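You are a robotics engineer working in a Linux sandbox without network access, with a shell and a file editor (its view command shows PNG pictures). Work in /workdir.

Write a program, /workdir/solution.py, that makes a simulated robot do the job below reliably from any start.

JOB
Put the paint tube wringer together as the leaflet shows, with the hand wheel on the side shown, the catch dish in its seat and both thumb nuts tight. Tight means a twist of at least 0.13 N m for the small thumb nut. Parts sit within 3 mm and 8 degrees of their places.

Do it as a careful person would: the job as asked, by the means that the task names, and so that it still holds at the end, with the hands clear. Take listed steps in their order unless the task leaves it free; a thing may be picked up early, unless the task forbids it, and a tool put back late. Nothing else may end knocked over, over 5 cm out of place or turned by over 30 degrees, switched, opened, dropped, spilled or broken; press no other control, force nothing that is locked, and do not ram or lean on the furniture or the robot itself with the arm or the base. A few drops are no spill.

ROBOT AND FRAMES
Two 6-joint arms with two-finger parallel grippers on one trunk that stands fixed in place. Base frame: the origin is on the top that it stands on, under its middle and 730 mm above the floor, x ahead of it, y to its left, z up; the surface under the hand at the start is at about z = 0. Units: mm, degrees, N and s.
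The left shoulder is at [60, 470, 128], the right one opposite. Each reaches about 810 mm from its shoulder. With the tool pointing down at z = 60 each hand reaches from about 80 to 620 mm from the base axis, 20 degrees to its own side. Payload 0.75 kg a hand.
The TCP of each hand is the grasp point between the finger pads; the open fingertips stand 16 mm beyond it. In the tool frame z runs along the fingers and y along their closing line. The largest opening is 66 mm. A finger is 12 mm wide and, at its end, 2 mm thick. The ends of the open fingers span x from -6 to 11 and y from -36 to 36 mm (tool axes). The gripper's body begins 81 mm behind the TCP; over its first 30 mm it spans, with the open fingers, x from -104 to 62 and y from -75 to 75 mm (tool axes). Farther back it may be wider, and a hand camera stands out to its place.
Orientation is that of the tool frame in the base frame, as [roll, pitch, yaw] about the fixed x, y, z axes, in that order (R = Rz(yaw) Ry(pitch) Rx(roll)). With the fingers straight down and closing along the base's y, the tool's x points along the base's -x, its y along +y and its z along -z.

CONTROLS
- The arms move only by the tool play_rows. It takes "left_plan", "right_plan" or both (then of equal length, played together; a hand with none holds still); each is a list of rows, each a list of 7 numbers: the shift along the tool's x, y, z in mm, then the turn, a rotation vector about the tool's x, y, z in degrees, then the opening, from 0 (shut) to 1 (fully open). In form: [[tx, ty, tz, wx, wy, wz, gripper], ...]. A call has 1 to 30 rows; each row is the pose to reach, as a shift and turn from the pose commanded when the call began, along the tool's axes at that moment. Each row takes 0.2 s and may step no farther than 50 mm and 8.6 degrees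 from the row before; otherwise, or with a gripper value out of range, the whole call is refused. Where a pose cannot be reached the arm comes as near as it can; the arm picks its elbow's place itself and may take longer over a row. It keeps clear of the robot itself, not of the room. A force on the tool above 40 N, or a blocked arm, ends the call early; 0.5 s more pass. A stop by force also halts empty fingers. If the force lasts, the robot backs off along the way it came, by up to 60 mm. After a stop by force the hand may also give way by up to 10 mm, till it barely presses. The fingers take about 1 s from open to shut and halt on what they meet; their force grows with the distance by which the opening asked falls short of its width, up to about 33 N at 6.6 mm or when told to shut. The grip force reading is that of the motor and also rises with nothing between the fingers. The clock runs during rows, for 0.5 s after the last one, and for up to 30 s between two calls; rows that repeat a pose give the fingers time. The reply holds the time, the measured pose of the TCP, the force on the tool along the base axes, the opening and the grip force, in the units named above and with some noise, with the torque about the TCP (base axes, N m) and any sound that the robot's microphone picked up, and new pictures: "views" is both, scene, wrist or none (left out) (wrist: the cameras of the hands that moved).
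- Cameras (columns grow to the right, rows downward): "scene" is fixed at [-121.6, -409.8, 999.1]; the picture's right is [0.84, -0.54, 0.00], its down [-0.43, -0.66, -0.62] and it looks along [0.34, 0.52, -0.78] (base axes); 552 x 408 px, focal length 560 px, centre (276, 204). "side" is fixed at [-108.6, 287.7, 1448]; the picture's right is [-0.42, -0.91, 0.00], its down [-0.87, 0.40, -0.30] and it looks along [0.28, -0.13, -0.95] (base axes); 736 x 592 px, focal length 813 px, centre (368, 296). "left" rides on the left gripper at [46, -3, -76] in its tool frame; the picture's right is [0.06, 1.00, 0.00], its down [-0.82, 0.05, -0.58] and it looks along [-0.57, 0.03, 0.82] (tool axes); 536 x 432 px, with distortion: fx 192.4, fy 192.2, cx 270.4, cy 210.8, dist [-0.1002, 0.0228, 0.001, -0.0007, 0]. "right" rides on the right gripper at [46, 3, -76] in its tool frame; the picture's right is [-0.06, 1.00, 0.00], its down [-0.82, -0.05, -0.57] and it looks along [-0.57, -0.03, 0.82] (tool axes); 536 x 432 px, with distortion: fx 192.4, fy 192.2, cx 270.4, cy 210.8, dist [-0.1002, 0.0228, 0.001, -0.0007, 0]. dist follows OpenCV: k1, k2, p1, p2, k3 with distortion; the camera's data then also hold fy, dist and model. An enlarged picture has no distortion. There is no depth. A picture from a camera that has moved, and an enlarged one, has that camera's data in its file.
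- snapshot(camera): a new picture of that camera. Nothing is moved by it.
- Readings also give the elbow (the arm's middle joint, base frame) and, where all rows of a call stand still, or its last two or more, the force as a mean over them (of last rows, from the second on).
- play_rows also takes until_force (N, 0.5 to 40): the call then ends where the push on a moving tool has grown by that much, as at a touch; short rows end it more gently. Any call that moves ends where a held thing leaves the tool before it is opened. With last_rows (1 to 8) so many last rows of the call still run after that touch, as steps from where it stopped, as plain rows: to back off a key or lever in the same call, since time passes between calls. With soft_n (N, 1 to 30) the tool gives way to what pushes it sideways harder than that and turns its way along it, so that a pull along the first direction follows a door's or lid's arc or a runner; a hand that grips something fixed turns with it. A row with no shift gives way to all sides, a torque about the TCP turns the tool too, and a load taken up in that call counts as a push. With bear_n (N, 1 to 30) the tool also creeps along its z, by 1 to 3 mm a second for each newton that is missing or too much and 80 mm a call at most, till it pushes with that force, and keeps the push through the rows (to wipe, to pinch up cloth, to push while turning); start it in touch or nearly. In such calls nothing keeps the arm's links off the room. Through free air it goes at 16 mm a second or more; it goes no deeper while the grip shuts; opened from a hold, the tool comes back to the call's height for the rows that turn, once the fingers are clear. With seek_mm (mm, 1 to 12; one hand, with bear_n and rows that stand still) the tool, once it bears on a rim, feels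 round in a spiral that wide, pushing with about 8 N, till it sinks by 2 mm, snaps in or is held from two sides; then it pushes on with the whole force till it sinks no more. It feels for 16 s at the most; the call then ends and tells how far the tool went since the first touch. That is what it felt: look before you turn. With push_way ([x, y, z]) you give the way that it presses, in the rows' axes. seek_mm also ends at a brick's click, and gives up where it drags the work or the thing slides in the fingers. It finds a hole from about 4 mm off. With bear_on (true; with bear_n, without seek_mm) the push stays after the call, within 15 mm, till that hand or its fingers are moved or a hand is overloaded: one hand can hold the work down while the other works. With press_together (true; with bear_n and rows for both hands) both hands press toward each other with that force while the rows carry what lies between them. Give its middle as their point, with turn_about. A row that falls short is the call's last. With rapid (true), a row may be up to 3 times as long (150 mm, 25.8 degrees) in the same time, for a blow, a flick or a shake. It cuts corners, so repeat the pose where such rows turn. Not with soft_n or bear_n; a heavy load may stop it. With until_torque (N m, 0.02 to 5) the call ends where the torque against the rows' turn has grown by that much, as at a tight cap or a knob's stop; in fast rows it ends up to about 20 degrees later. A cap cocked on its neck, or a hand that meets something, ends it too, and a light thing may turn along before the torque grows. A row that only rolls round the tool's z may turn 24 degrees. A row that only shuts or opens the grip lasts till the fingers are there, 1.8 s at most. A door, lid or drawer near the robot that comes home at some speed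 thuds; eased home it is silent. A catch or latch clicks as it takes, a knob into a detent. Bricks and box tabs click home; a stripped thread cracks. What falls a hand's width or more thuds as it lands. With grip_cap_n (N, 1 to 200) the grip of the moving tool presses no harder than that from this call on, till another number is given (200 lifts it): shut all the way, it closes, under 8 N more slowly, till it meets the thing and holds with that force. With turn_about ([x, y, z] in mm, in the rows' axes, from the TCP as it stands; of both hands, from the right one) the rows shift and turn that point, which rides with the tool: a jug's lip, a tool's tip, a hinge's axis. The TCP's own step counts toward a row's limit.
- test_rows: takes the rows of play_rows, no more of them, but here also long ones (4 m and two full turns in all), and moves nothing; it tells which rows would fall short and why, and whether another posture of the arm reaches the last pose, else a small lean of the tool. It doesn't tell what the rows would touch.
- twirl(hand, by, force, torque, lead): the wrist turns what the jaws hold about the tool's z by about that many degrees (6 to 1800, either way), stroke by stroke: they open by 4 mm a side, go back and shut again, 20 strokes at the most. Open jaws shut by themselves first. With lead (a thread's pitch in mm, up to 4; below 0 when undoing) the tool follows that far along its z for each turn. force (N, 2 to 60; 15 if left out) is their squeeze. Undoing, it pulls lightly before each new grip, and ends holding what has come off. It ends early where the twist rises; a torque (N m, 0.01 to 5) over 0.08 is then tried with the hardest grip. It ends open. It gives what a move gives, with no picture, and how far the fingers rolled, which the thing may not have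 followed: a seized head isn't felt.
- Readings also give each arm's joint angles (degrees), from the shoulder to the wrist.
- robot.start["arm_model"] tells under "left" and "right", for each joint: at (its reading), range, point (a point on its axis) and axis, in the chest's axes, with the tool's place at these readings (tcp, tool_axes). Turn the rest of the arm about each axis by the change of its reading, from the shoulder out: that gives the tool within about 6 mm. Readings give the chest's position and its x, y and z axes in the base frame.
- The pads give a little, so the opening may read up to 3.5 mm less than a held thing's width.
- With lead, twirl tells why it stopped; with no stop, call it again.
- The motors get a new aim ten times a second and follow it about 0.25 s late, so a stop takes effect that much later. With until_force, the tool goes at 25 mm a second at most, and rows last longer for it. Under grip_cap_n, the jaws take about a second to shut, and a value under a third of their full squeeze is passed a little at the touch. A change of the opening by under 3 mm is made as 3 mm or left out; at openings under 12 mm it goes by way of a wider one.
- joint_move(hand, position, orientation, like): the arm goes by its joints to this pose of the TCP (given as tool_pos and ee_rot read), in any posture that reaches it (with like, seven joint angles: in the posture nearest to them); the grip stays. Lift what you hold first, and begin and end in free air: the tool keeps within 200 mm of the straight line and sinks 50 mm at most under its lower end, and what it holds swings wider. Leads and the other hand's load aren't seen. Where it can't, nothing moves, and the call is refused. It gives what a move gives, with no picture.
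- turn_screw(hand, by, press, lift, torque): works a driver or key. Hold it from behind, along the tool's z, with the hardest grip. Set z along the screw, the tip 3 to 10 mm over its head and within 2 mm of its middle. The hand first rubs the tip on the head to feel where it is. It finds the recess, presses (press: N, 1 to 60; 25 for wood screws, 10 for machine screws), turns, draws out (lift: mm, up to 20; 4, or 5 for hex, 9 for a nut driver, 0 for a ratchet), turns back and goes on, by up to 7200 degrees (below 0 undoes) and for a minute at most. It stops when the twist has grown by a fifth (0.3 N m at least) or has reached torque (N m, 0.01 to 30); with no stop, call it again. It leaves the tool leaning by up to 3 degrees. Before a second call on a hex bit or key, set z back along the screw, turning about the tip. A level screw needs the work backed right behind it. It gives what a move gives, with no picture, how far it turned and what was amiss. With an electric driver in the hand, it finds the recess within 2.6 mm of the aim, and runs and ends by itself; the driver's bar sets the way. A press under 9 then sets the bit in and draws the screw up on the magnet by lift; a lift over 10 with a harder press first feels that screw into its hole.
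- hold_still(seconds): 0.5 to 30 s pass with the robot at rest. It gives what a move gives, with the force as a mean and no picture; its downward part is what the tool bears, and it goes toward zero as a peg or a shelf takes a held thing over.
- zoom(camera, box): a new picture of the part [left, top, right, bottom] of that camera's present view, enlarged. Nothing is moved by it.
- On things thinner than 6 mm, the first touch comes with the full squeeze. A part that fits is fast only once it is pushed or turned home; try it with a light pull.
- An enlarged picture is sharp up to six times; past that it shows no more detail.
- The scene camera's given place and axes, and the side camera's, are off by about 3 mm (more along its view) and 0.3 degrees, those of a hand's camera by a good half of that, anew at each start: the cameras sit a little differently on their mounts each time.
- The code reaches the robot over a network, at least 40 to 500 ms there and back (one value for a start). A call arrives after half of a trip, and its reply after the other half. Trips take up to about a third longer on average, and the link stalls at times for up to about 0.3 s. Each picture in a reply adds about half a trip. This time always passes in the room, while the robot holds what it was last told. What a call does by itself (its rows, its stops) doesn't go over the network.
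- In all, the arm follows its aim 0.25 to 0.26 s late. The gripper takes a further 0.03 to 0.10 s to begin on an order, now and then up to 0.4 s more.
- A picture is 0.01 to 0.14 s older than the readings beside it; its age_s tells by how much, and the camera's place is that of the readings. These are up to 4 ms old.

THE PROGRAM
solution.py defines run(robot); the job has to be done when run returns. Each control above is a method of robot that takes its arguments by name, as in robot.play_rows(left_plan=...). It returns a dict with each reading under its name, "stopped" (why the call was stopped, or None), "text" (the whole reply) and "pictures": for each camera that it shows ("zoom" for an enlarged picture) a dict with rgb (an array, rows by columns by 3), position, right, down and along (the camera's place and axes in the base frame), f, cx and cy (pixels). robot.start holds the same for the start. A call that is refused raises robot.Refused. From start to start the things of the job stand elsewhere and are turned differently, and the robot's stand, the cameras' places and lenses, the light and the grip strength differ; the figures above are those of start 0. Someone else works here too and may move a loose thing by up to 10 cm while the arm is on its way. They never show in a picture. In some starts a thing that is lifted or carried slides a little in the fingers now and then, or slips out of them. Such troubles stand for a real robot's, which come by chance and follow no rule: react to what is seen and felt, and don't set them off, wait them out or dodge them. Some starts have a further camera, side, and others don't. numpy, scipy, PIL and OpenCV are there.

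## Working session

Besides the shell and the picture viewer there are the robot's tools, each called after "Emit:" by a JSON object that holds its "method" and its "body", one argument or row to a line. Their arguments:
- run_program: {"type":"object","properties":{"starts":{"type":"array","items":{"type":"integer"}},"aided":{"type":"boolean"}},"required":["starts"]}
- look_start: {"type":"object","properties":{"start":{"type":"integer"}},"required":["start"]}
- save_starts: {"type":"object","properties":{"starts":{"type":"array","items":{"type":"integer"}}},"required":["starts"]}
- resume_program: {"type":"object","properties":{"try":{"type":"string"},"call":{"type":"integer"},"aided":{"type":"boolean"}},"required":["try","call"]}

Start 0 reads:
time: 0.0
left_tool_pos: [271.4, 351.8, 337.9]
left_ee_rot: [179.4, -0.9, 179.9]
left_force: [-0.8, 0.7, -0.4]
left_wrist_torque: [0.03, -0.01, 0.03]
left_opening: 65.9
left_grip_force: 0.0
left_joint angles: [29.3, -17.7, 0.0, 87.1, -0.1, 111.7, 29.1]
left_elbow: [30.0, 487.1, 431.9]
right_tool_pos: [394.7, -470.3, 202.3]
right_ee_rot: [-179.9, -1.0, 179.8]
right_force: [0.4, 1.0, -0.1]
right_wrist_torque: [-0.02, 0.04, 0.03]
right_opening: 65.9
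right_grip_force: 0.1
right_joint angles: [0.0, -3.7, 0.0, 99.3, -0.1, 85.5, 0.2]
right_elbow: [99.9, -470.0, 431.0]
chest position: [-0.1, -0.1, 127.9]
chest axes: [[1.0, 0.0, 0.0], [0.0, 1.0, 0.0], [0.0, 0.0, 1.0]]
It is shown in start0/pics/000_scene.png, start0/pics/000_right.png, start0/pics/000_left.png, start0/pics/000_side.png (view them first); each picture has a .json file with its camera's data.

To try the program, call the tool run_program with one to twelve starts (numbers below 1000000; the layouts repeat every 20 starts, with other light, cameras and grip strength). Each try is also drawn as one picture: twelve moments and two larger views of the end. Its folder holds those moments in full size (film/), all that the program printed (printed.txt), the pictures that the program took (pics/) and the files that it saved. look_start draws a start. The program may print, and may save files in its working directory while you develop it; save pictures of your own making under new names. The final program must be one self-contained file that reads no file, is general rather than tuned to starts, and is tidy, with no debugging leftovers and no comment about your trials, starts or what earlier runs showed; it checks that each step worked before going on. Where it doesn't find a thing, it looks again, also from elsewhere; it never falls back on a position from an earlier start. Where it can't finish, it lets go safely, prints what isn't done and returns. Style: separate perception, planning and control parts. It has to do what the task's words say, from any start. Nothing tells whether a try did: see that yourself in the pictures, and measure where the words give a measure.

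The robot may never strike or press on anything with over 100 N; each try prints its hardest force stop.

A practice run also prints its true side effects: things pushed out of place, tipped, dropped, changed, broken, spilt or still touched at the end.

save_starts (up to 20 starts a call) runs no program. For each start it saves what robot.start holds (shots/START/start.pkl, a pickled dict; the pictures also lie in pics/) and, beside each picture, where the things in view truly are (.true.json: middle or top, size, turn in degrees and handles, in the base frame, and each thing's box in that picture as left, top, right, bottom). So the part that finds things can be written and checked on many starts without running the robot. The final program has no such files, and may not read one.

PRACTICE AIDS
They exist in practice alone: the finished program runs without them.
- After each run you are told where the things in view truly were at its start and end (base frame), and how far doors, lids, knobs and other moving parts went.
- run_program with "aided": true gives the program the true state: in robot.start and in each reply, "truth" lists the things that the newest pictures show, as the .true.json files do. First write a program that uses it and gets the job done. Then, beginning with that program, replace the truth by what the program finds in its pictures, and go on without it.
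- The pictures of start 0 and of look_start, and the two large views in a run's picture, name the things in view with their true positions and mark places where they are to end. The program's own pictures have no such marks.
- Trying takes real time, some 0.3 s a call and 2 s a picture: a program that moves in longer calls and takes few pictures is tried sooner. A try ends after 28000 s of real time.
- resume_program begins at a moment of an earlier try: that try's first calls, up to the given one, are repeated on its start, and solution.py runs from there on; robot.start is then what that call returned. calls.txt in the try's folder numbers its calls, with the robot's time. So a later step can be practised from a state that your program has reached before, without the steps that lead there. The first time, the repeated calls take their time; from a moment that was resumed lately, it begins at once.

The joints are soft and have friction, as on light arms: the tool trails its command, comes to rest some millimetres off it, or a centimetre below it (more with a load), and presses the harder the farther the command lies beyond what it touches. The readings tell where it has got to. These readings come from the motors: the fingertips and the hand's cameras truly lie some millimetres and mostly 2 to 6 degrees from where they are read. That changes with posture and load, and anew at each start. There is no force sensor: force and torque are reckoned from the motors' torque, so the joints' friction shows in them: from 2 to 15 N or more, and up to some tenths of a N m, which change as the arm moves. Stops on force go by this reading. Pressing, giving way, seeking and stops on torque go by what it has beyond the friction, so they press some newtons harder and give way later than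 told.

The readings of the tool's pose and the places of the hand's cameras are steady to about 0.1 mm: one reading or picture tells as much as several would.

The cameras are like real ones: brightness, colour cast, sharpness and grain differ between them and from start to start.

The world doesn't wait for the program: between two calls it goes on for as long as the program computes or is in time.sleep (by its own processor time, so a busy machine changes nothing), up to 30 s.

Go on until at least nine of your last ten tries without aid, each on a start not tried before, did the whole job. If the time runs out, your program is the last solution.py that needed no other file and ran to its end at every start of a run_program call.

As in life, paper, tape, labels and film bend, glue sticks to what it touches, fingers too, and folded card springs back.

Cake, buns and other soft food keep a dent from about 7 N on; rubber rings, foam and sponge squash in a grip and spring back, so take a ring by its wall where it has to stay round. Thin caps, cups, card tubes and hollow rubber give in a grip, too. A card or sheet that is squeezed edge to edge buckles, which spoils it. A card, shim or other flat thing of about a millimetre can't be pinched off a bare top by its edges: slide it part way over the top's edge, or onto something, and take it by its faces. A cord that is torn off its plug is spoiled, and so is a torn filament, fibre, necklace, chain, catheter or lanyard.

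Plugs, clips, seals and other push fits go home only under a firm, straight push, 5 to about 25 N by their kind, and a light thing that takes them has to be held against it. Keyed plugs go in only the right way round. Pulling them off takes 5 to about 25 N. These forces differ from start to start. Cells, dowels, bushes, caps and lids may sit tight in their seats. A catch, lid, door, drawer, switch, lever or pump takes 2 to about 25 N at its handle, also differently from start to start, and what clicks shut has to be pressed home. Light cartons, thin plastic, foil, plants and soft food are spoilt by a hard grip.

```bash
cd /workdir; ls -laR . | head -50; cat start0/pics/*.json; nproc; free -g; python3 -c "import cv2, scipy, numpy; print(cv2.__version__, scipy.__version__, numpy.__version__)"; pip list 2>/dev/null
```

```text
.:
total 16
drwxr-xr-x  4 agent agent 4096 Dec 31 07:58 .
drwxr-xr-x 22 root  root  4096 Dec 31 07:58 ..
drwxr-xr-x  2 agent agent 4096 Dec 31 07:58 pics
drwxr-xr-x  3 agent agent 4096 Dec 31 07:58 start0

./pics:
total 8
drwxr-xr-x 2 agent agent 4096 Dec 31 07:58 .
drwxr-xr-x 4 agent agent 4096 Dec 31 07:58 ..

./start0:
total 12
drwxr-xr-x 3 agent agent 4096 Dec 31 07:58 .
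drwxr-xr-x 4 agent agent 4096 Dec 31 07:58 ..
drwxr-xr-x 2 agent agent 4096 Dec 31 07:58 pics

./start0/pics:
total 1600
drwxr-xr-x 2 agent agent   4096 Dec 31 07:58 .
drwxr-xr-x 3 agent agent   4096 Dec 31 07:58 ..
-rw-r--r-- 1 agent agent    273 Jan  1  1970 000_left.json
-rw-r--r-- 1 agent agent 330587 Jan  1  1970 000_left.png
-rw-r--r-- 1 agent agent    276 Jan  1  1970 000_right.json
-rw-r--r-- 1 agent agent 259583 Jan  1  1970 000_right.png
-rw-r--r-- 1 agent agent    196 Jan  1  1970 000_scene.json
-rw-r--r-- 1 agent agent 395160 Jan  1  1970 000_scene.png
-rw-r--r-- 1 agent agent    198 Jan  1  1970 000_side.json
-rw-r--r-- 1 agent agent 621797 Jan  1  1970 000_side.png
{"position": [225.8, 348.2, 415.1], "right": [-0.0575, 0.9983, 0.0098], "down": [0.8257, 0.0421, 0.5626], "along": [0.5612, 0.0405, -0.8267], "f": 192.4, "cx": 270.4, "cy": 210.8, "fy": 192.2, "dist": [-0.1002, 0.0228, 0.001, -0.0007, 0], "model": "radial", "age_s": 0.026}{"position": [350.5, -467.5, 279.3], "right": [0.0646, 0.9979, -0.0035], "down": [0.8271, -0.0517, 0.5598], "along": [0.5584, -0.0391, -0.8287], "f": 192.4, "cx": 270.4, "cy": 210.8, "fy": 192.2, "dist": [-0.1002, 0.0228, 0.001, -0.0007, 0], "model": "radial", "age_s": 0.016}{"position": [-121.6, -409.8, 999.1], "right": [0.839, -0.5442, 0.0], "down": [-0.4259, -0.6567, -0.6224], "along": [0.3387, 0.5222, -0.7827], "f": 560.5, "cx": 276.0, "cy": 204.0, "age_s": 0.023}{"position": [-108.6, 287.7, 1448.0], "right": [-0.4154, -0.9096, 0.0], "down": [-0.8666, 0.3957, -0.3038], "along": [0.2764, -0.1262, -0.9527], "f": 813.3, "cx": 368.0, "cy": 296.0, "age_s": 0.044}2
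               total        used        free      shared  buff/cache   available
Mem:               3           0           3           0           0           3
Swap:              0           0           0
4.12.0 1.16.1 2.3.5
```

View /workdir/start0/pics/000_scene.png

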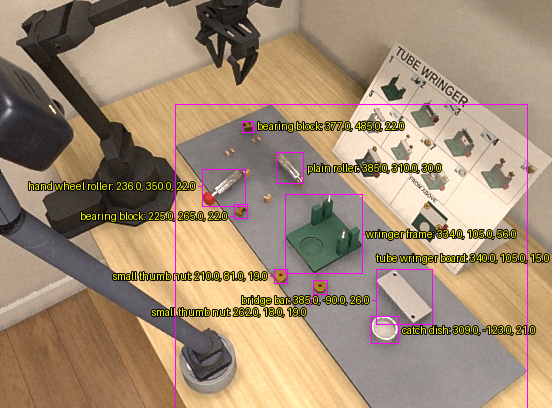

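View /workdir/start0/pics/000_side.png

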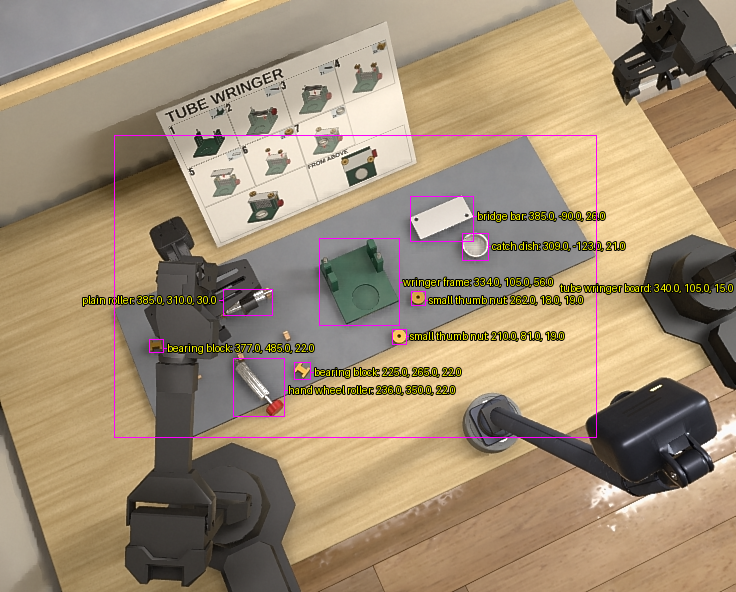

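View /workdir/start0/pics/000_left.png

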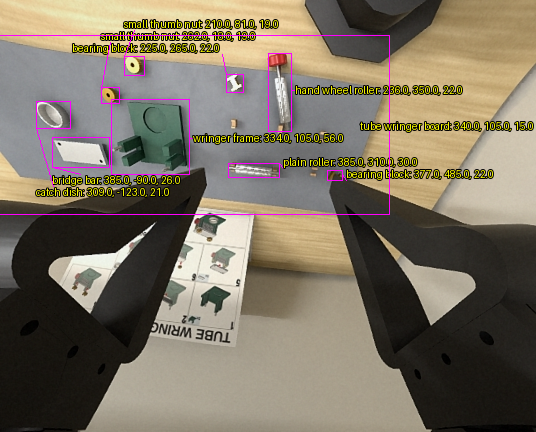

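View /workdir/start0/pics/000_right.png

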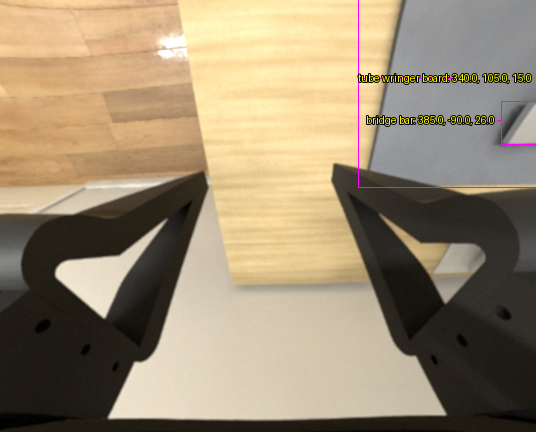

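Emit:
{"method": "save_starts", "body": {
  "starts": [0,1,2,3,4,5,6,7,8,9]
}}

```text
shots/0: start.pkl, pics/000_scene.true.json, pics/000_right.true.json, pics/000_left.true.json, pics/000_side.true.json
shots/1: start.pkl, pics/000_scene.true.json, pics/000_right.true.json, pics/000_left.true.json, pics/000_side.true.json
shots/2: start.pkl, pics/000_scene.true.json, pics/000_right.true.json, pics/000_left.true.json, pics/000_side.true.json
shots/3: start.pkl, pics/000_scene.true.json, pics/000_right.true.json, pics/000_left.true.json, pics/000_side.true.json
shots/4: start.pkl, pics/000_scene.true.json, pics/000_right.true.json, pics/000_left.true.json, pics/000_side.true.json
shots/5: start.pkl, pics/000_scene.true.json, pics/000_right.true.json, pics/000_left.true.json, pics/000_side.true.json
shots/6: start.pkl, pics/000_scene.true.json, pics/000_right.true.json, pics/000_left.true.json, pics/000_side.true.json
shots/7: start.pkl, pics/000_scene.true.json, pics/000_right.true.json, pics/000_left.true.json, pics/000_side.true.json
shots/8: start.pkl, pics/000_scene.true.json, pics/000_right.true.json, pics/000_left.true.json, pics/000_side.true.json
shots/9: start.pkl, pics/000_scene.true.json, pics/000_right.true.json, pics/000_left.true.json, pics/000_side.true.json
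```

```bash
cd /workdir; ls -la shots/0 shots/0/pics; cat shots/0/pics/000_scene.true.json; echo; python3 -c "
import pickle
d=pickle.load(open('shots/0/start.pkl','rb'))
for k,v in d.items():
    if k=='pictures':
        for c,p in v.items():
            print(c,{kk:(vv if kk!='rgb' else vv.shape) for kk,vv in p.items()})
    else: print(k,v)
"
```

```text
shots/0:
total 3312
drwxr-xr-x  3 agent agent    4096 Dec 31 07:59 .
drwxr-xr-x 12 agent agent    4096 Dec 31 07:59 ..
drwxr-xr-x  2 agent agent    4096 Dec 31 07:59 pics
-rw-r--r--  1 agent agent 3377293 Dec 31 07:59 start.pkl

shots/0/pics:
total 1624
drwxr-xr-x 2 agent agent   4096 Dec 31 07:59 .
drwxr-xr-x 3 agent agent   4096 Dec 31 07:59 ..
-rw-r--r-- 1 agent agent    273 Jan  1  1970 000_left.json
-rw-r--r-- 1 agent agent 328820 Jan  1  1970 000_left.png
-rw-r--r-- 1 agent agent   1721 Jan  1  1970 000_left.true.json
-rw-r--r-- 1 agent agent    276 Jan  1  1970 000_right.json
-rw-r--r-- 1 agent agent 269491 Jan  1  1970 000_right.png
-rw-r--r-- 1 agent agent   1500 Jan  1  1970 000_right.true.json
-rw-r--r-- 1 agent agent    196 Jan  1  1970 000_scene.json
-rw-r--r-- 1 agent agent 396486 Jan  1  1970 000_scene.png
-rw-r--r-- 1 agent agent   1732 Jan  1  1970 000_scene.true.json
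-rw-r--r-- 1 agent agent    198 Jan  1  1970 000_side.json
-rw-r--r-- 1 agent agent 622329 Jan  1  1970 000_side.png
-rw-r--r-- 1 agent agent   1732 Jan  1  1970 000_side.true.json
{"time_s": 0.0, "things": [{"name": "hand wheel roller", "centre": [236.0, 350.0, 22.0], "size": [124.0, 32.0, 32.0], "yaw": -164.0, "tilt": 0, "foot_top_z": [6.0, 38.0], "box": [202, 169, 245, 206]}, {"name": "plain roller", "centre": [385.0, 310.0, 30.0], "size": [106.0, 20.0, 20.0], "yaw": -90.0, "tilt": 10, "foot_top_z": [18.0, 41.0], "box": [276, 152, 303, 183]}, {"name": "bearing block", "centre": [377.0, 485.0, 22.0], "size": [21.0, 20.0, 19.0], "yaw": -106.0, "tilt": 0, "foot_top_z": [12.0, 31.0], "box": [242, 121, 253, 132]}, {"name": "bearing block", "centre": [225.0, 265.0, 22.0], "size": [21.0, 20.0, 19.0], "yaw": 30.0, "tilt": 0, "foot_top_z": [12.0, 31.0], "box": [234, 204, 247, 218]}, {"name": "bridge bar", "centre": [385.0, -90.0, 26.0], "size": [110.0, 48.0, 8.0], "yaw": -90.0, "tilt": 0, "foot_top_z": [22.0, 30.0], "box": [376, 269, 432, 324]}, {"name": "catch dish", "centre": [309.0, -123.0, 21.0], "size": [48.0, 48.0, 18.0], "yaw": -127.0, "tilt": 0, "foot_top_z": [12.0, 30.0], "box": [371, 316, 398, 343]}, {"name": "small thumb nut", "centre": [262.0, 18.0, 19.0], "size": [26.0, 26.0, 14.0], "yaw": -175.0, "tilt": 0, "foot_top_z": [12.0, 26.0], "box": [313, 280, 327, 294]}, {"name": "small thumb nut", "centre": [210.0, 81.0, 19.0], "size": [26.0, 26.0, 14.0], "yaw": -129.0, "tilt": 0, "foot_top_z": [12.0, 26.0], "box": [274, 269, 287, 283]}, {"name": "wringer frame", "centre": [334.0, 105.0, 56.0], "size": [106.0, 124.0, 88.0], "yaw": -90.0, "tilt": 0, "foot_top_z": [12.0, 100.0], "box": [285, 194, 362, 273]}, {"name": "tube wringer board", "centre": [340.0, 105.0, 15.0],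 "size": [860.0, 280.0, 30.0], "yaw": -90.0, "tilt": 0, "foot_top_z": [0.0, 30.0], "box": [175, 104, 527, 408]}]}
stopped None
text time: 0.0
left_tool_pos: [271.4, 351.8, 337.9]
left_ee_rot: [179.4, -0.9, 179.9]
left_force: [-0.8, 0.7, -0.4]
left_wrist_torque: [0.03, -0.01, 0.03]
left_opening: 65.9
left_grip_force: 0.0
left_joint angles: [29.3, -17.7, 0.0, 87.1, -0.1, 111.7, 29.1]
left_elbow: [30.0, 487.1, 431.9]
right_tool_pos: [394.7, -470.3, 202.3]
right_ee_rot: [-179.9, -1.0, 179.8]
right_force: [0.4, 1.0, -0.1]
right_wrist_torque: [-0.02, 0.04, 0.03]
right_opening: 65.9
right_grip_force: 0.1
right_joint angles: [0.0, -3.7, 0.0, 99.3, -0.1, 85.5, 0.2]
right_elbow: [99.9, -470.0, 431.0]
chest position: [-0.1, -0.1, 127.9]
chest axes: [[1.0, 0.0, 0.0], [0.0, 1.0, 0.0], [0.0, 0.0, 1.0]]
time 0.0
left_tool_pos [271.4, 351.8, 337.9]
left_ee_rot [179.4, -0.9, 179.9]
left_force [-0.8, 0.7, -0.4]
left_wrist_torque [0.03, -0.01, 0.03]
left_opening 65.9
left_grip_force 0.0
left_joint angles [29.3, -17.7, 0.0, 87.1, -0.1, 111.7, 29.1]
left_elbow [30.0, 487.1, 431.9]
right_tool_pos [394.7, -470.3, 202.3]
right_ee_rot [-179.9, -1.0, 179.8]
right_force [0.4, 1.0, -0.1]
right_wrist_torque [-0.02, 0.04, 0.03]
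right_opening 65.9
right_grip_force 0.1
right_joint angles [0.0, -3.7, 0.0, 99.3, -0.1, 85.5, 0.2]
right_elbow [99.9, -470.0, 431.0]
chest position [-0.1, -0.1, 127.9]
chest axes [[1.0, 0.0, 0.0], [0.0, 1.0, 0.0], [0.0, 0.0, 1.0]]
scene {'position': array([-121.6, -409.8,  999.1]), 'right': array([ 0.839 , -0.5442,  0.    ]), 'down': array([-0.4259, -0.6567, -0.6224]), 'along': array([ 0.3387,  0.5222, -0.7827]), 'f': 560.5, 'cx': 276.0, 'cy': 204.0, 'age_s': 0.023, 'rgb': (408, 552, 3)}
right {'position': array([ 350.5, -467.5,  279.3]), 'right': array([ 0.0646,  0.9979, -0.0035]), 'down': array([ 0.8271, -0.0517,  0.5598]), 'along': array([ 0.5584, -0.0391, -0.8287]), 'f': 192.4, 'cx': 270.4, 'cy': 210.8, 'fy': 192.2, 'dist': array([-0.1002,  0.0228,  0.001 , -0.0007,  0.    ]), 'model': 'radial', 'age_s': 0.016, 'rgb': (432, 536, 3)}
left {'position': array([225.8, 348.2, 415.1]), 'right': array([-0.0575,  0.9983,  0.0098]), 'down': array([0.8257, 0.0421, 0.5626]), 'along': array([ 0.5612,  0.0405, -0.8267]), 'f': 192.4, 'cx': 270.4, 'cy': 210.8, 'fy': 192.2, 'dist': array([-0.1002,  0.0228,  0.001 , -0.0007,  0.    ]), 'model': 'radial', 'age_s': 0.026, 'rgb': (432, 536, 3)}
side {'position': array([-108.6,  287.7, 1448. ]), 'right': array([-0.4154, -0.9096,  0.    ]), 'down': array([-0.8666,  0.3957, -0.3038]), 'along': array([ 0.2764, -0.1262, -0.9527]), 'f': 813.3, 'cx': 368.0, 'cy': 296.0, 'age_s': 0.044, 'rgb': (592, 736, 3)}
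arm_model {'left': {'at': [29.28, -17.75, 0.0, 87.11, -0.06, 111.7, 29.14], 'range': [[-175.0, 175.0], [-104.0, 70.0], [0.0, 0.0], [2.0, 178.0], [-175.0, 175.0], [-105.0, 126.0], [-175.0, 175.0]], 'point': [[60.0, 470.0, -48.0], [60.0, 470.0, 0.0], [60.0, 470.0, 0.0], [29.7, 487.0, 303.9], [193.0, 395.4, 374.4], [274.6, 349.7, 409.6], [273.0, 350.7, 304.9]], 'axis': [[0.0, 0.0, -1.0], [0.489, 0.8723, 0.0], [0.0, 0.0, 0.0], [0.489, 0.8723, 0.0], [-0.8163, 0.4577, -0.3524], [0.4887, 0.8724, 0.0009], [0.0157, -0.0099, 0.9998]], 'slides': [False, False, False, False, False, False, False], 'tcp': [271.5, 351.7, 209.9], 'tool_axes': [[-0.9999, 0.0012, 0.015], [0.0014, 1.0, 0.0098], [-0.0149, 0.0099, -0.9998]]}, 'right': {'at': [-0.02, -3.71, 0.0, 99.28, -0.08, 85.52, 0.17], 'range': [[-175.0, 175.0], [-104.0, 70.0], [0.0, 0.0], [2.0, 178.0], [-175.0, 175.0], [-105.0, 126.0], [-175.0, 175.0]], 'point': [[60.0, -470.0, -48.0], [60.0, -470.0, 0.0], [60.0, -470.0, 0.0], [100.0, -470.0, 303.3], [299.1, -470.1, 283.9], [398.6, -470.1, 274.2], [396.6, -470.2, 169.4]], 'axis': [[0.0, 0.0, 1.0], [0.0003, 1.0, 0.0], [0.0, 0.0, 0.0], [0.0003, 1.0, 0.0], [0.9953, -0.0003, -0.097], [0.0001, 1.0, -0.0014], [-0.0189, -0.0014, -0.9998]], 'slides': [False, False, False, False, False, False, False], 'tcp': [394.9, -470.4, 74.5], 'tool_axes': [[-0.9998, 0.0039, 0.0181], [0.0038, 1.0, -0.0015], [-0.0181, -0.0014, -0.9998]]}}
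```

Emit:
{"method": "save_starts", "body": {
  "starts": [10,11,12,13,14,15,16,17,18,19]
}}

```text
shots/10: start.pkl, pics/000_scene.true.json, pics/000_right.true.json, pics/000_left.true.json, pics/000_side.true.json
shots/11: start.pkl, pics/000_scene.true.json, pics/000_right.true.json, pics/000_left.true.json, pics/000_side.true.json
shots/12: start.pkl, pics/000_scene.true.json, pics/000_right.true.json, pics/000_left.true.json, pics/000_side.true.json
shots/13: start.pkl, pics/000_scene.true.json, pics/000_right.true.json, pics/000_left.true.json, pics/000_side.true.json
shots/14: start.pkl, pics/000_scene.true.json, pics/000_right.true.json, pics/000_left.true.json, pics/000_side.true.json
shots/15: start.pkl, pics/000_scene.true.json, pics/000_right.true.json, pics/000_left.true.json, pics/000_side.true.json
shots/16: start.pkl, pics/000_scene.true.json, pics/000_right.true.json, pics/000_left.true.json, pics/000_side.true.json
shots/17: start.pkl, pics/000_scene.true.json, pics/000_right.true.json, pics/000_left.true.json, pics/000_side.true.json
shots/18: start.pkl, pics/000_scene.true.json, pics/000_right.true.json, pics/000_left.true.json, pics/000_side.true.json
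shots/19: start.pkl, pics/000_scene.true.json, pics/000_right.true.json, pics/000_left.true.json, pics/000_side.true.json
```

```bash
cd /workdir; mkdir -p v; cat > mont.py <<'E'
import sys, numpy as np
from PIL import Image, ImageDraw
def mont(files,cols,out,scale=1.0,labels=None):
    ims=[Image.open(f).convert('RGB') if isinstance(f,str) else Image.fromarray(f) for f in files]
    ims=[i.resize((int(i.width*scale),int(i.height*scale)),Image.LANCZOS) if scale!=1 else i for i in ims]
    w=max(i.width for i in ims);h=max(i.height for i in ims)
    rows=(len(ims)+cols-1)//cols
    M=Image.new('RGB',(w*cols,h*rows))
    for k,i in enumerate(ims):
        M.paste(i,((k%cols)*w,(k//cols)*h))
        l=labels[k] if labels else (files[k][-28:] if isinstance(files[k],str) else str(k))
        ImageDraw.Draw(M).text(((k%cols)*w+3,(k//cols)*h+3),l,fill=(255,0,255))
    M.save(out)
if __name__=='__main__':
    mont(sys.argv[4:],int(sys.argv[2]),sys.argv[1],float(sys.argv[3]))
E
python3 mont.py v/a.png 3 1 $(for i in 0 1 2 3 4 5 6 7 8; do echo shots/$i/pics/000_scene.png; done)
python3 mont.py v/b.png 3 1 $(for i in 9 10 11 12 13 14 15 16 17 18 19; do echo shots/$i/pics/000_scene.png; done)
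python3 - <<'E'
import json,pickle
for i in range(20):
    d=pickle.load(open(f'shots/{i}/start.pkl','rb'))
    print(i,list(d['pictures']),d['left_tool_pos'],d['right_tool_pos'],d['chest position'],d['pictures']['scene']['position'],d['pictures']['scene']['f'],d['pictures']['scene']['rgb'].shape, d['pictures'].get('side',{}).get('position'))
    for t in json.load(open(f'shots/{i}/pics/000_scene.true.json'))['things']:
        print('   ',t['name'][:12],t['centre'],t['size'],t['yaw'],t['tilt'],t['foot_top_z']) if i<4 else None
E
```

```text
0 ['scene', 'right', 'left', 'side'] [271.4, 351.8, 337.9] [394.7, -470.3, 202.3] [-0.1, -0.1, 127.9] [-121.6 -409.8  999.1] 560.5 (408, 552, 3) [-108.6  287.7 1448. ]
    hand wheel r [236.0, 350.0, 22.0] [124.0, 32.0, 32.0] -164.0 0 [6.0, 38.0]
    plain roller [385.0, 310.0, 30.0] [106.0, 20.0, 20.0] -90.0 10 [18.0, 41.0]
    bearing bloc [377.0, 485.0, 22.0] [21.0, 20.0, 19.0] -106.0 0 [12.0, 31.0]
    bearing bloc [225.0, 265.0, 22.0] [21.0, 20.0, 19.0] 30.0 0 [12.0, 31.0]
    bridge bar [385.0, -90.0, 26.0] [110.0, 48.0, 8.0] -90.0 0 [22.0, 30.0]
    catch dish [309.0, -123.0, 21.0] [48.0, 48.0, 18.0] -127.0 0 [12.0, 30.0]
    small thumb  [262.0, 18.0, 19.0] [26.0, 26.0, 14.0] -175.0 0 [12.0, 26.0]
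    small thumb  [210.0, 81.0, 19.0] [26.0, 26.0, 14.0] -129.0 0 [12.0, 26.0]
    wringer fram [334.0, 105.0, 56.0] [106.0, 124.0, 88.0] -90.0 0 [12.0, 100.0]
    tube wringer [340.0, 105.0, 15.0] [860.0, 280.0, 30.0] -90.0 0 [0.0, 30.0]
1 ['scene', 'right', 'left', 'side'] [334.7, 112.6, 231.5] [317.3, -154.6, 265.2] [0.0, 0.1, 128.1] [ 587.8 -621.   728.9] 468.3 (408, 552, 3) [ -58.2  222.2 1316.1]
    hand wheel r [205.0, 138.0, 25.0] [124.0, 32.0, 32.0] 91.0 4 [5.0, 45.0]
    plain roller [384.0, 160.0, 30.0] [106.0, 20.0, 20.0] -90.0 10 [18.0, 41.0]
    bearing bloc [455.0, 177.0, 22.0] [21.0, 20.0, 19.0] 121.0 0 [12.0, 31.0]
    bearing bloc [286.0, 261.0, 22.0] [21.0, 20.0, 19.0] -119.0 0 [12.0, 31.0]
    bridge bar [385.0, -240.0, 26.0] [110.0, 48.0, 8.0] -90.0 0 [22.0, 30.0]
    catch dish [231.0, -336.0, 21.0] [48.0, 48.0, 18.0] -171.0 0 [12.0, 30.0]
    small thumb  [265.0, -209.0, 19.0] [26.0, 26.0, 14.0] -23.0 0 [12.0, 26.0]
    small thumb  [238.0, -407.0, 19.0] [26.0, 26.0, 14.0] -161.0 0 [12.0, 26.0]
    wringer fram [334.0, -45.0, 56.0] [106.0, 124.0, 88.0] -90.0 0 [12.0, 100.0]
    tube wringer [340.0, -45.0, 15.0] [860.0, 280.0, 30.0] -90.0 0 [0.0, 30.0]
    tube wringer [603.0, -21.0, 133.0] [420.0, 193.0, 265.0] -91.0 0 [0.0, 265.0]
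2 ['scene', 'right', 'left', 'side'] [285.5, 209.3, 280.1] [285.4, -29.7, 230.7] [-0.0, -0.0, 128.1] [ -82.9  -27.  1020.1] 472.4 (408, 552, 3) [ 299.3 -412.2 1346.8]
    hand wheel r [187.0, 90.0, 19.0] [124.0, 32.0, 32.0] 30.0 12 [-10.0, 48.0]
    plain roller [384.0, 310.0, 30.0] [106.0, 20.0, 20.0] -90.0 10 [18.0, 41.0]
    bearing bloc [454.0, 345.0, 22.0] [21.0, 20.0, 19.0] -179.0 0 [12.0, 31.0]
    bearing bloc [204.0, 274.0, 22.0] [21.0, 20.0, 19.0] 154.0 0 [12.0, 31.0]
    bridge bar [385.0, -90.0, 26.0] [110.0, 48.0, 8.0] -90.0 0 [22.0, 30.0]
    catch dish [271.0, -170.0, 21.0] [48.0, 48.0, 18.0] 157.0 0 [12.0, 30.0]
    small thumb  [202.0, -31.0, 19.0] [26.0, 26.0, 14.0] -5.0 0 [12.0, 26.0]
    small thumb  [260.0, -301.0, 19.0] [26.0, 26.0, 14.0] -101.0 0 [12.0, 26.0]
    wringer fram [334.0, 105.0, 56.0] [106.0, 124.0, 88.0] -90.0 0 [12.0, 100.0]
    tube wringer [340.0, 105.0, 15.0] [860.0, 280.0, 30.0] -90.0 0 [0.0, 30.0]
    tube wringer [606.0, 68.0, 133.0] [420.0, 193.0, 265.0] -89.0 0 [0.0, 265.0]
3 ['scene', 'right', 'left', 'side'] [272.2, 227.6, 303.5] [285.3, -34.3, 255.2] [0.0, 0.0, 128.1] [ 536.8 -596.6  678.1] 494.9 (408, 552, 3) [ -94.6 -819.1  975.9]
    hand wheel r [249.0, 304.0, 25.0] [124.0, 32.0, 32.0] -151.0 15 [1.0, 48.0]
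    plain roller [385.0, 260.0, 30.0] [106.0, 20.0, 20.0] -90.0 10 [18.0, 42.0]
    bearing bloc [423.0, 395.0, 22.0] [21.0, 20.0, 19.0] -92.0 0 [12.0, 31.0]
    bearing bloc [209.0, 119.0, 22.0] [21.0, 20.0, 19.0] -11.0 0 [12.0, 31.0]
    bridge bar [385.0, -140.0, 26.0] [110.0, 48.0, 8.0] -90.0 0 [22.0, 30.0]
    catch dish [220.0, -180.0, 21.0] [48.0, 48.0, 18.0] -165.0 0 [12.0, 30.0]
    small thumb  [216.0, -259.0, 19.0] [26.0, 26.0, 14.0] 157.0 0 [12.0, 26.0]
    small thumb  [306.0, -216.0, 19.0] [26.0, 26.0, 14.0] -151.0 0 [12.0, 26.0]
    wringer fram [334.0, 55.0, 56.0] [106.0, 124.0, 88.0] -90.0 0 [12.0, 100.0]
    tube wringer [340.0, 55.0, 15.0] [860.0, 280.0, 30.0] -90.0 0 [0.0, 30.0]
    tube wringer [598.0, 39.0, 133.0] [420.0, 193.0, 265.0] -91.0 0 [0.0, 265.0]
4 ['scene', 'right', 'left', 'side'] [309.6, 170.9, 232.6] [331.7, -118.0, 266.8] [-0.1, 0.1, 128.1] [  75.2  283.3 1046.1] 398.3 (408, 552, 3) [-504.1 -981.9 1311.9]
5 ['scene', 'right', 'left', 'side'] [311.2, 167.6, 232.6] [336.6, -101.4, 231.7] [0.1, 0.0, 127.9] [-168.1 -447.   801.4] 498.7 (408, 552, 3) [-152.4   19.1 1366. ]
6 ['scene', 'right', 'left', 'side'] [358.4, 214.1, 232.2] [337.1, -97.7, 231.6] [0.3, 0.0, 127.8] [ 166.   334.5 1468.2] 560.5 (408, 552, 3) [-120.2 -827.5 1071.3]
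7 ['scene', 'right', 'left', 'side'] [348.8, 50.2, 230.9] [311.3, -280.3, 314.3] [-0.2, -0.1, 127.9] [ 622.7 -749.6  651.9] 521.7 (408, 552, 3) [ -78.4 -145.  1403.3]
8 ['scene', 'right', 'left', 'side'] [332.3, 118.8, 231.7] [274.6, -86.0, 282.7] [-0.1, 0.1, 128.0] [ 528.7 -658.5  756.6] 431.1 (408, 552, 3) [ -972.6 -1143.5  1525.2]
9 ['scene', 'right', 'left', 'side'] [340.0, 93.0, 231.2] [320.6, -148.5, 280.0] [0.0, 0.1, 128.0] [ 457.3 -681.9  714.2] 473.1 (408, 552, 3) [-117.4  122.2 1356.4]
10 ['scene', 'right', 'left', 'side'] [276.8, 84.0, 281.5] [318.3, -150.6, 232.5] [0.1, 0.1, 128.0] [-179.8  309.3  785.9] 502.3 (408, 552, 3) [-538.4 -895.7 1317.3]
11 ['scene', 'right', 'left', 'side'] [311.9, 166.9, 270.9] [324.3, -138.5, 272.7] [-0.1, -0.0, 127.9] [ 597.6 -699.8  731.8] 477.0 (408, 552, 3) [ -73.9 -987.2  934.8]
12 ['scene', 'right', 'left', 'side'] [335.9, 249.1, 233.5] [342.0, -81.9, 231.1] [0.1, -0.0, 128.1] [114.4 530.2 847.3] 560.5 (408, 552, 3) [-193.8  199.6 1312.4]
13 ['scene', 'right', 'left', 'side'] [361.9, 348.4, 303.6] [394.5, -469.6, 201.8] [-0.1, 0.0, 127.9] [ -59.8 -524.   974.2] 515.6 (408, 552, 3) [  55.7  105.  1134.8]
14 ['scene', 'right', 'left', 'side'] [305.1, 180.3, 263.4] [338.3, -95.0, 231.3] [0.1, 0.0, 128.1] [ 413.7 -871.4 1075.8] 560.0 (408, 552, 3) [-140.7  388.3 1377.3]
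15 ['scene', 'right', 'left', 'side'] [411.3, 436.6, 258.0] [287.6, -3.7, 234.4] [-0.1, -0.0, 127.9] [ -53.8  153.4 1061.1] 525.2 (408, 552, 3) [ 224.9  603.2 1373.3]
16 ['scene', 'right', 'left', 'side'] [271.3, 100.5, 283.5] [371.7, -252.8, 232.8] [0.1, -0.1, 128.1] [551.1 575.7 749.4] 486.2 (408, 552, 3) [-215.7 -131.9 1345.4]
17 ['scene', 'right', 'left', 'side'] [329.7, 258.1, 282.1] [345.9, -61.9, 230.6] [0.1, 0.1, 128.0] [ -90.9 -510.7 1195.1] 560.5 (408, 552, 3) [-125.3  553.5  914.1]
18 ['scene', 'right', 'left', 'side'] [355.6, 218.5, 232.8] [271.5, -95.1, 273.0] [-0.1, -0.0, 128.0] [ 14.7 521.4 928.2] 464.4 (408, 552, 3) [ -46.7  -67.1 1057.1]
19 ['scene', 'right', 'left', 'side'] [318.3, 153.9, 278.6] [326.7, -132.8, 264.7] [-0.1, 0.0, 128.0] [  49.9  300.6 1063.8] 496.5 (408, 552, 3) [ 116.3 -415.8 1391.4]
```

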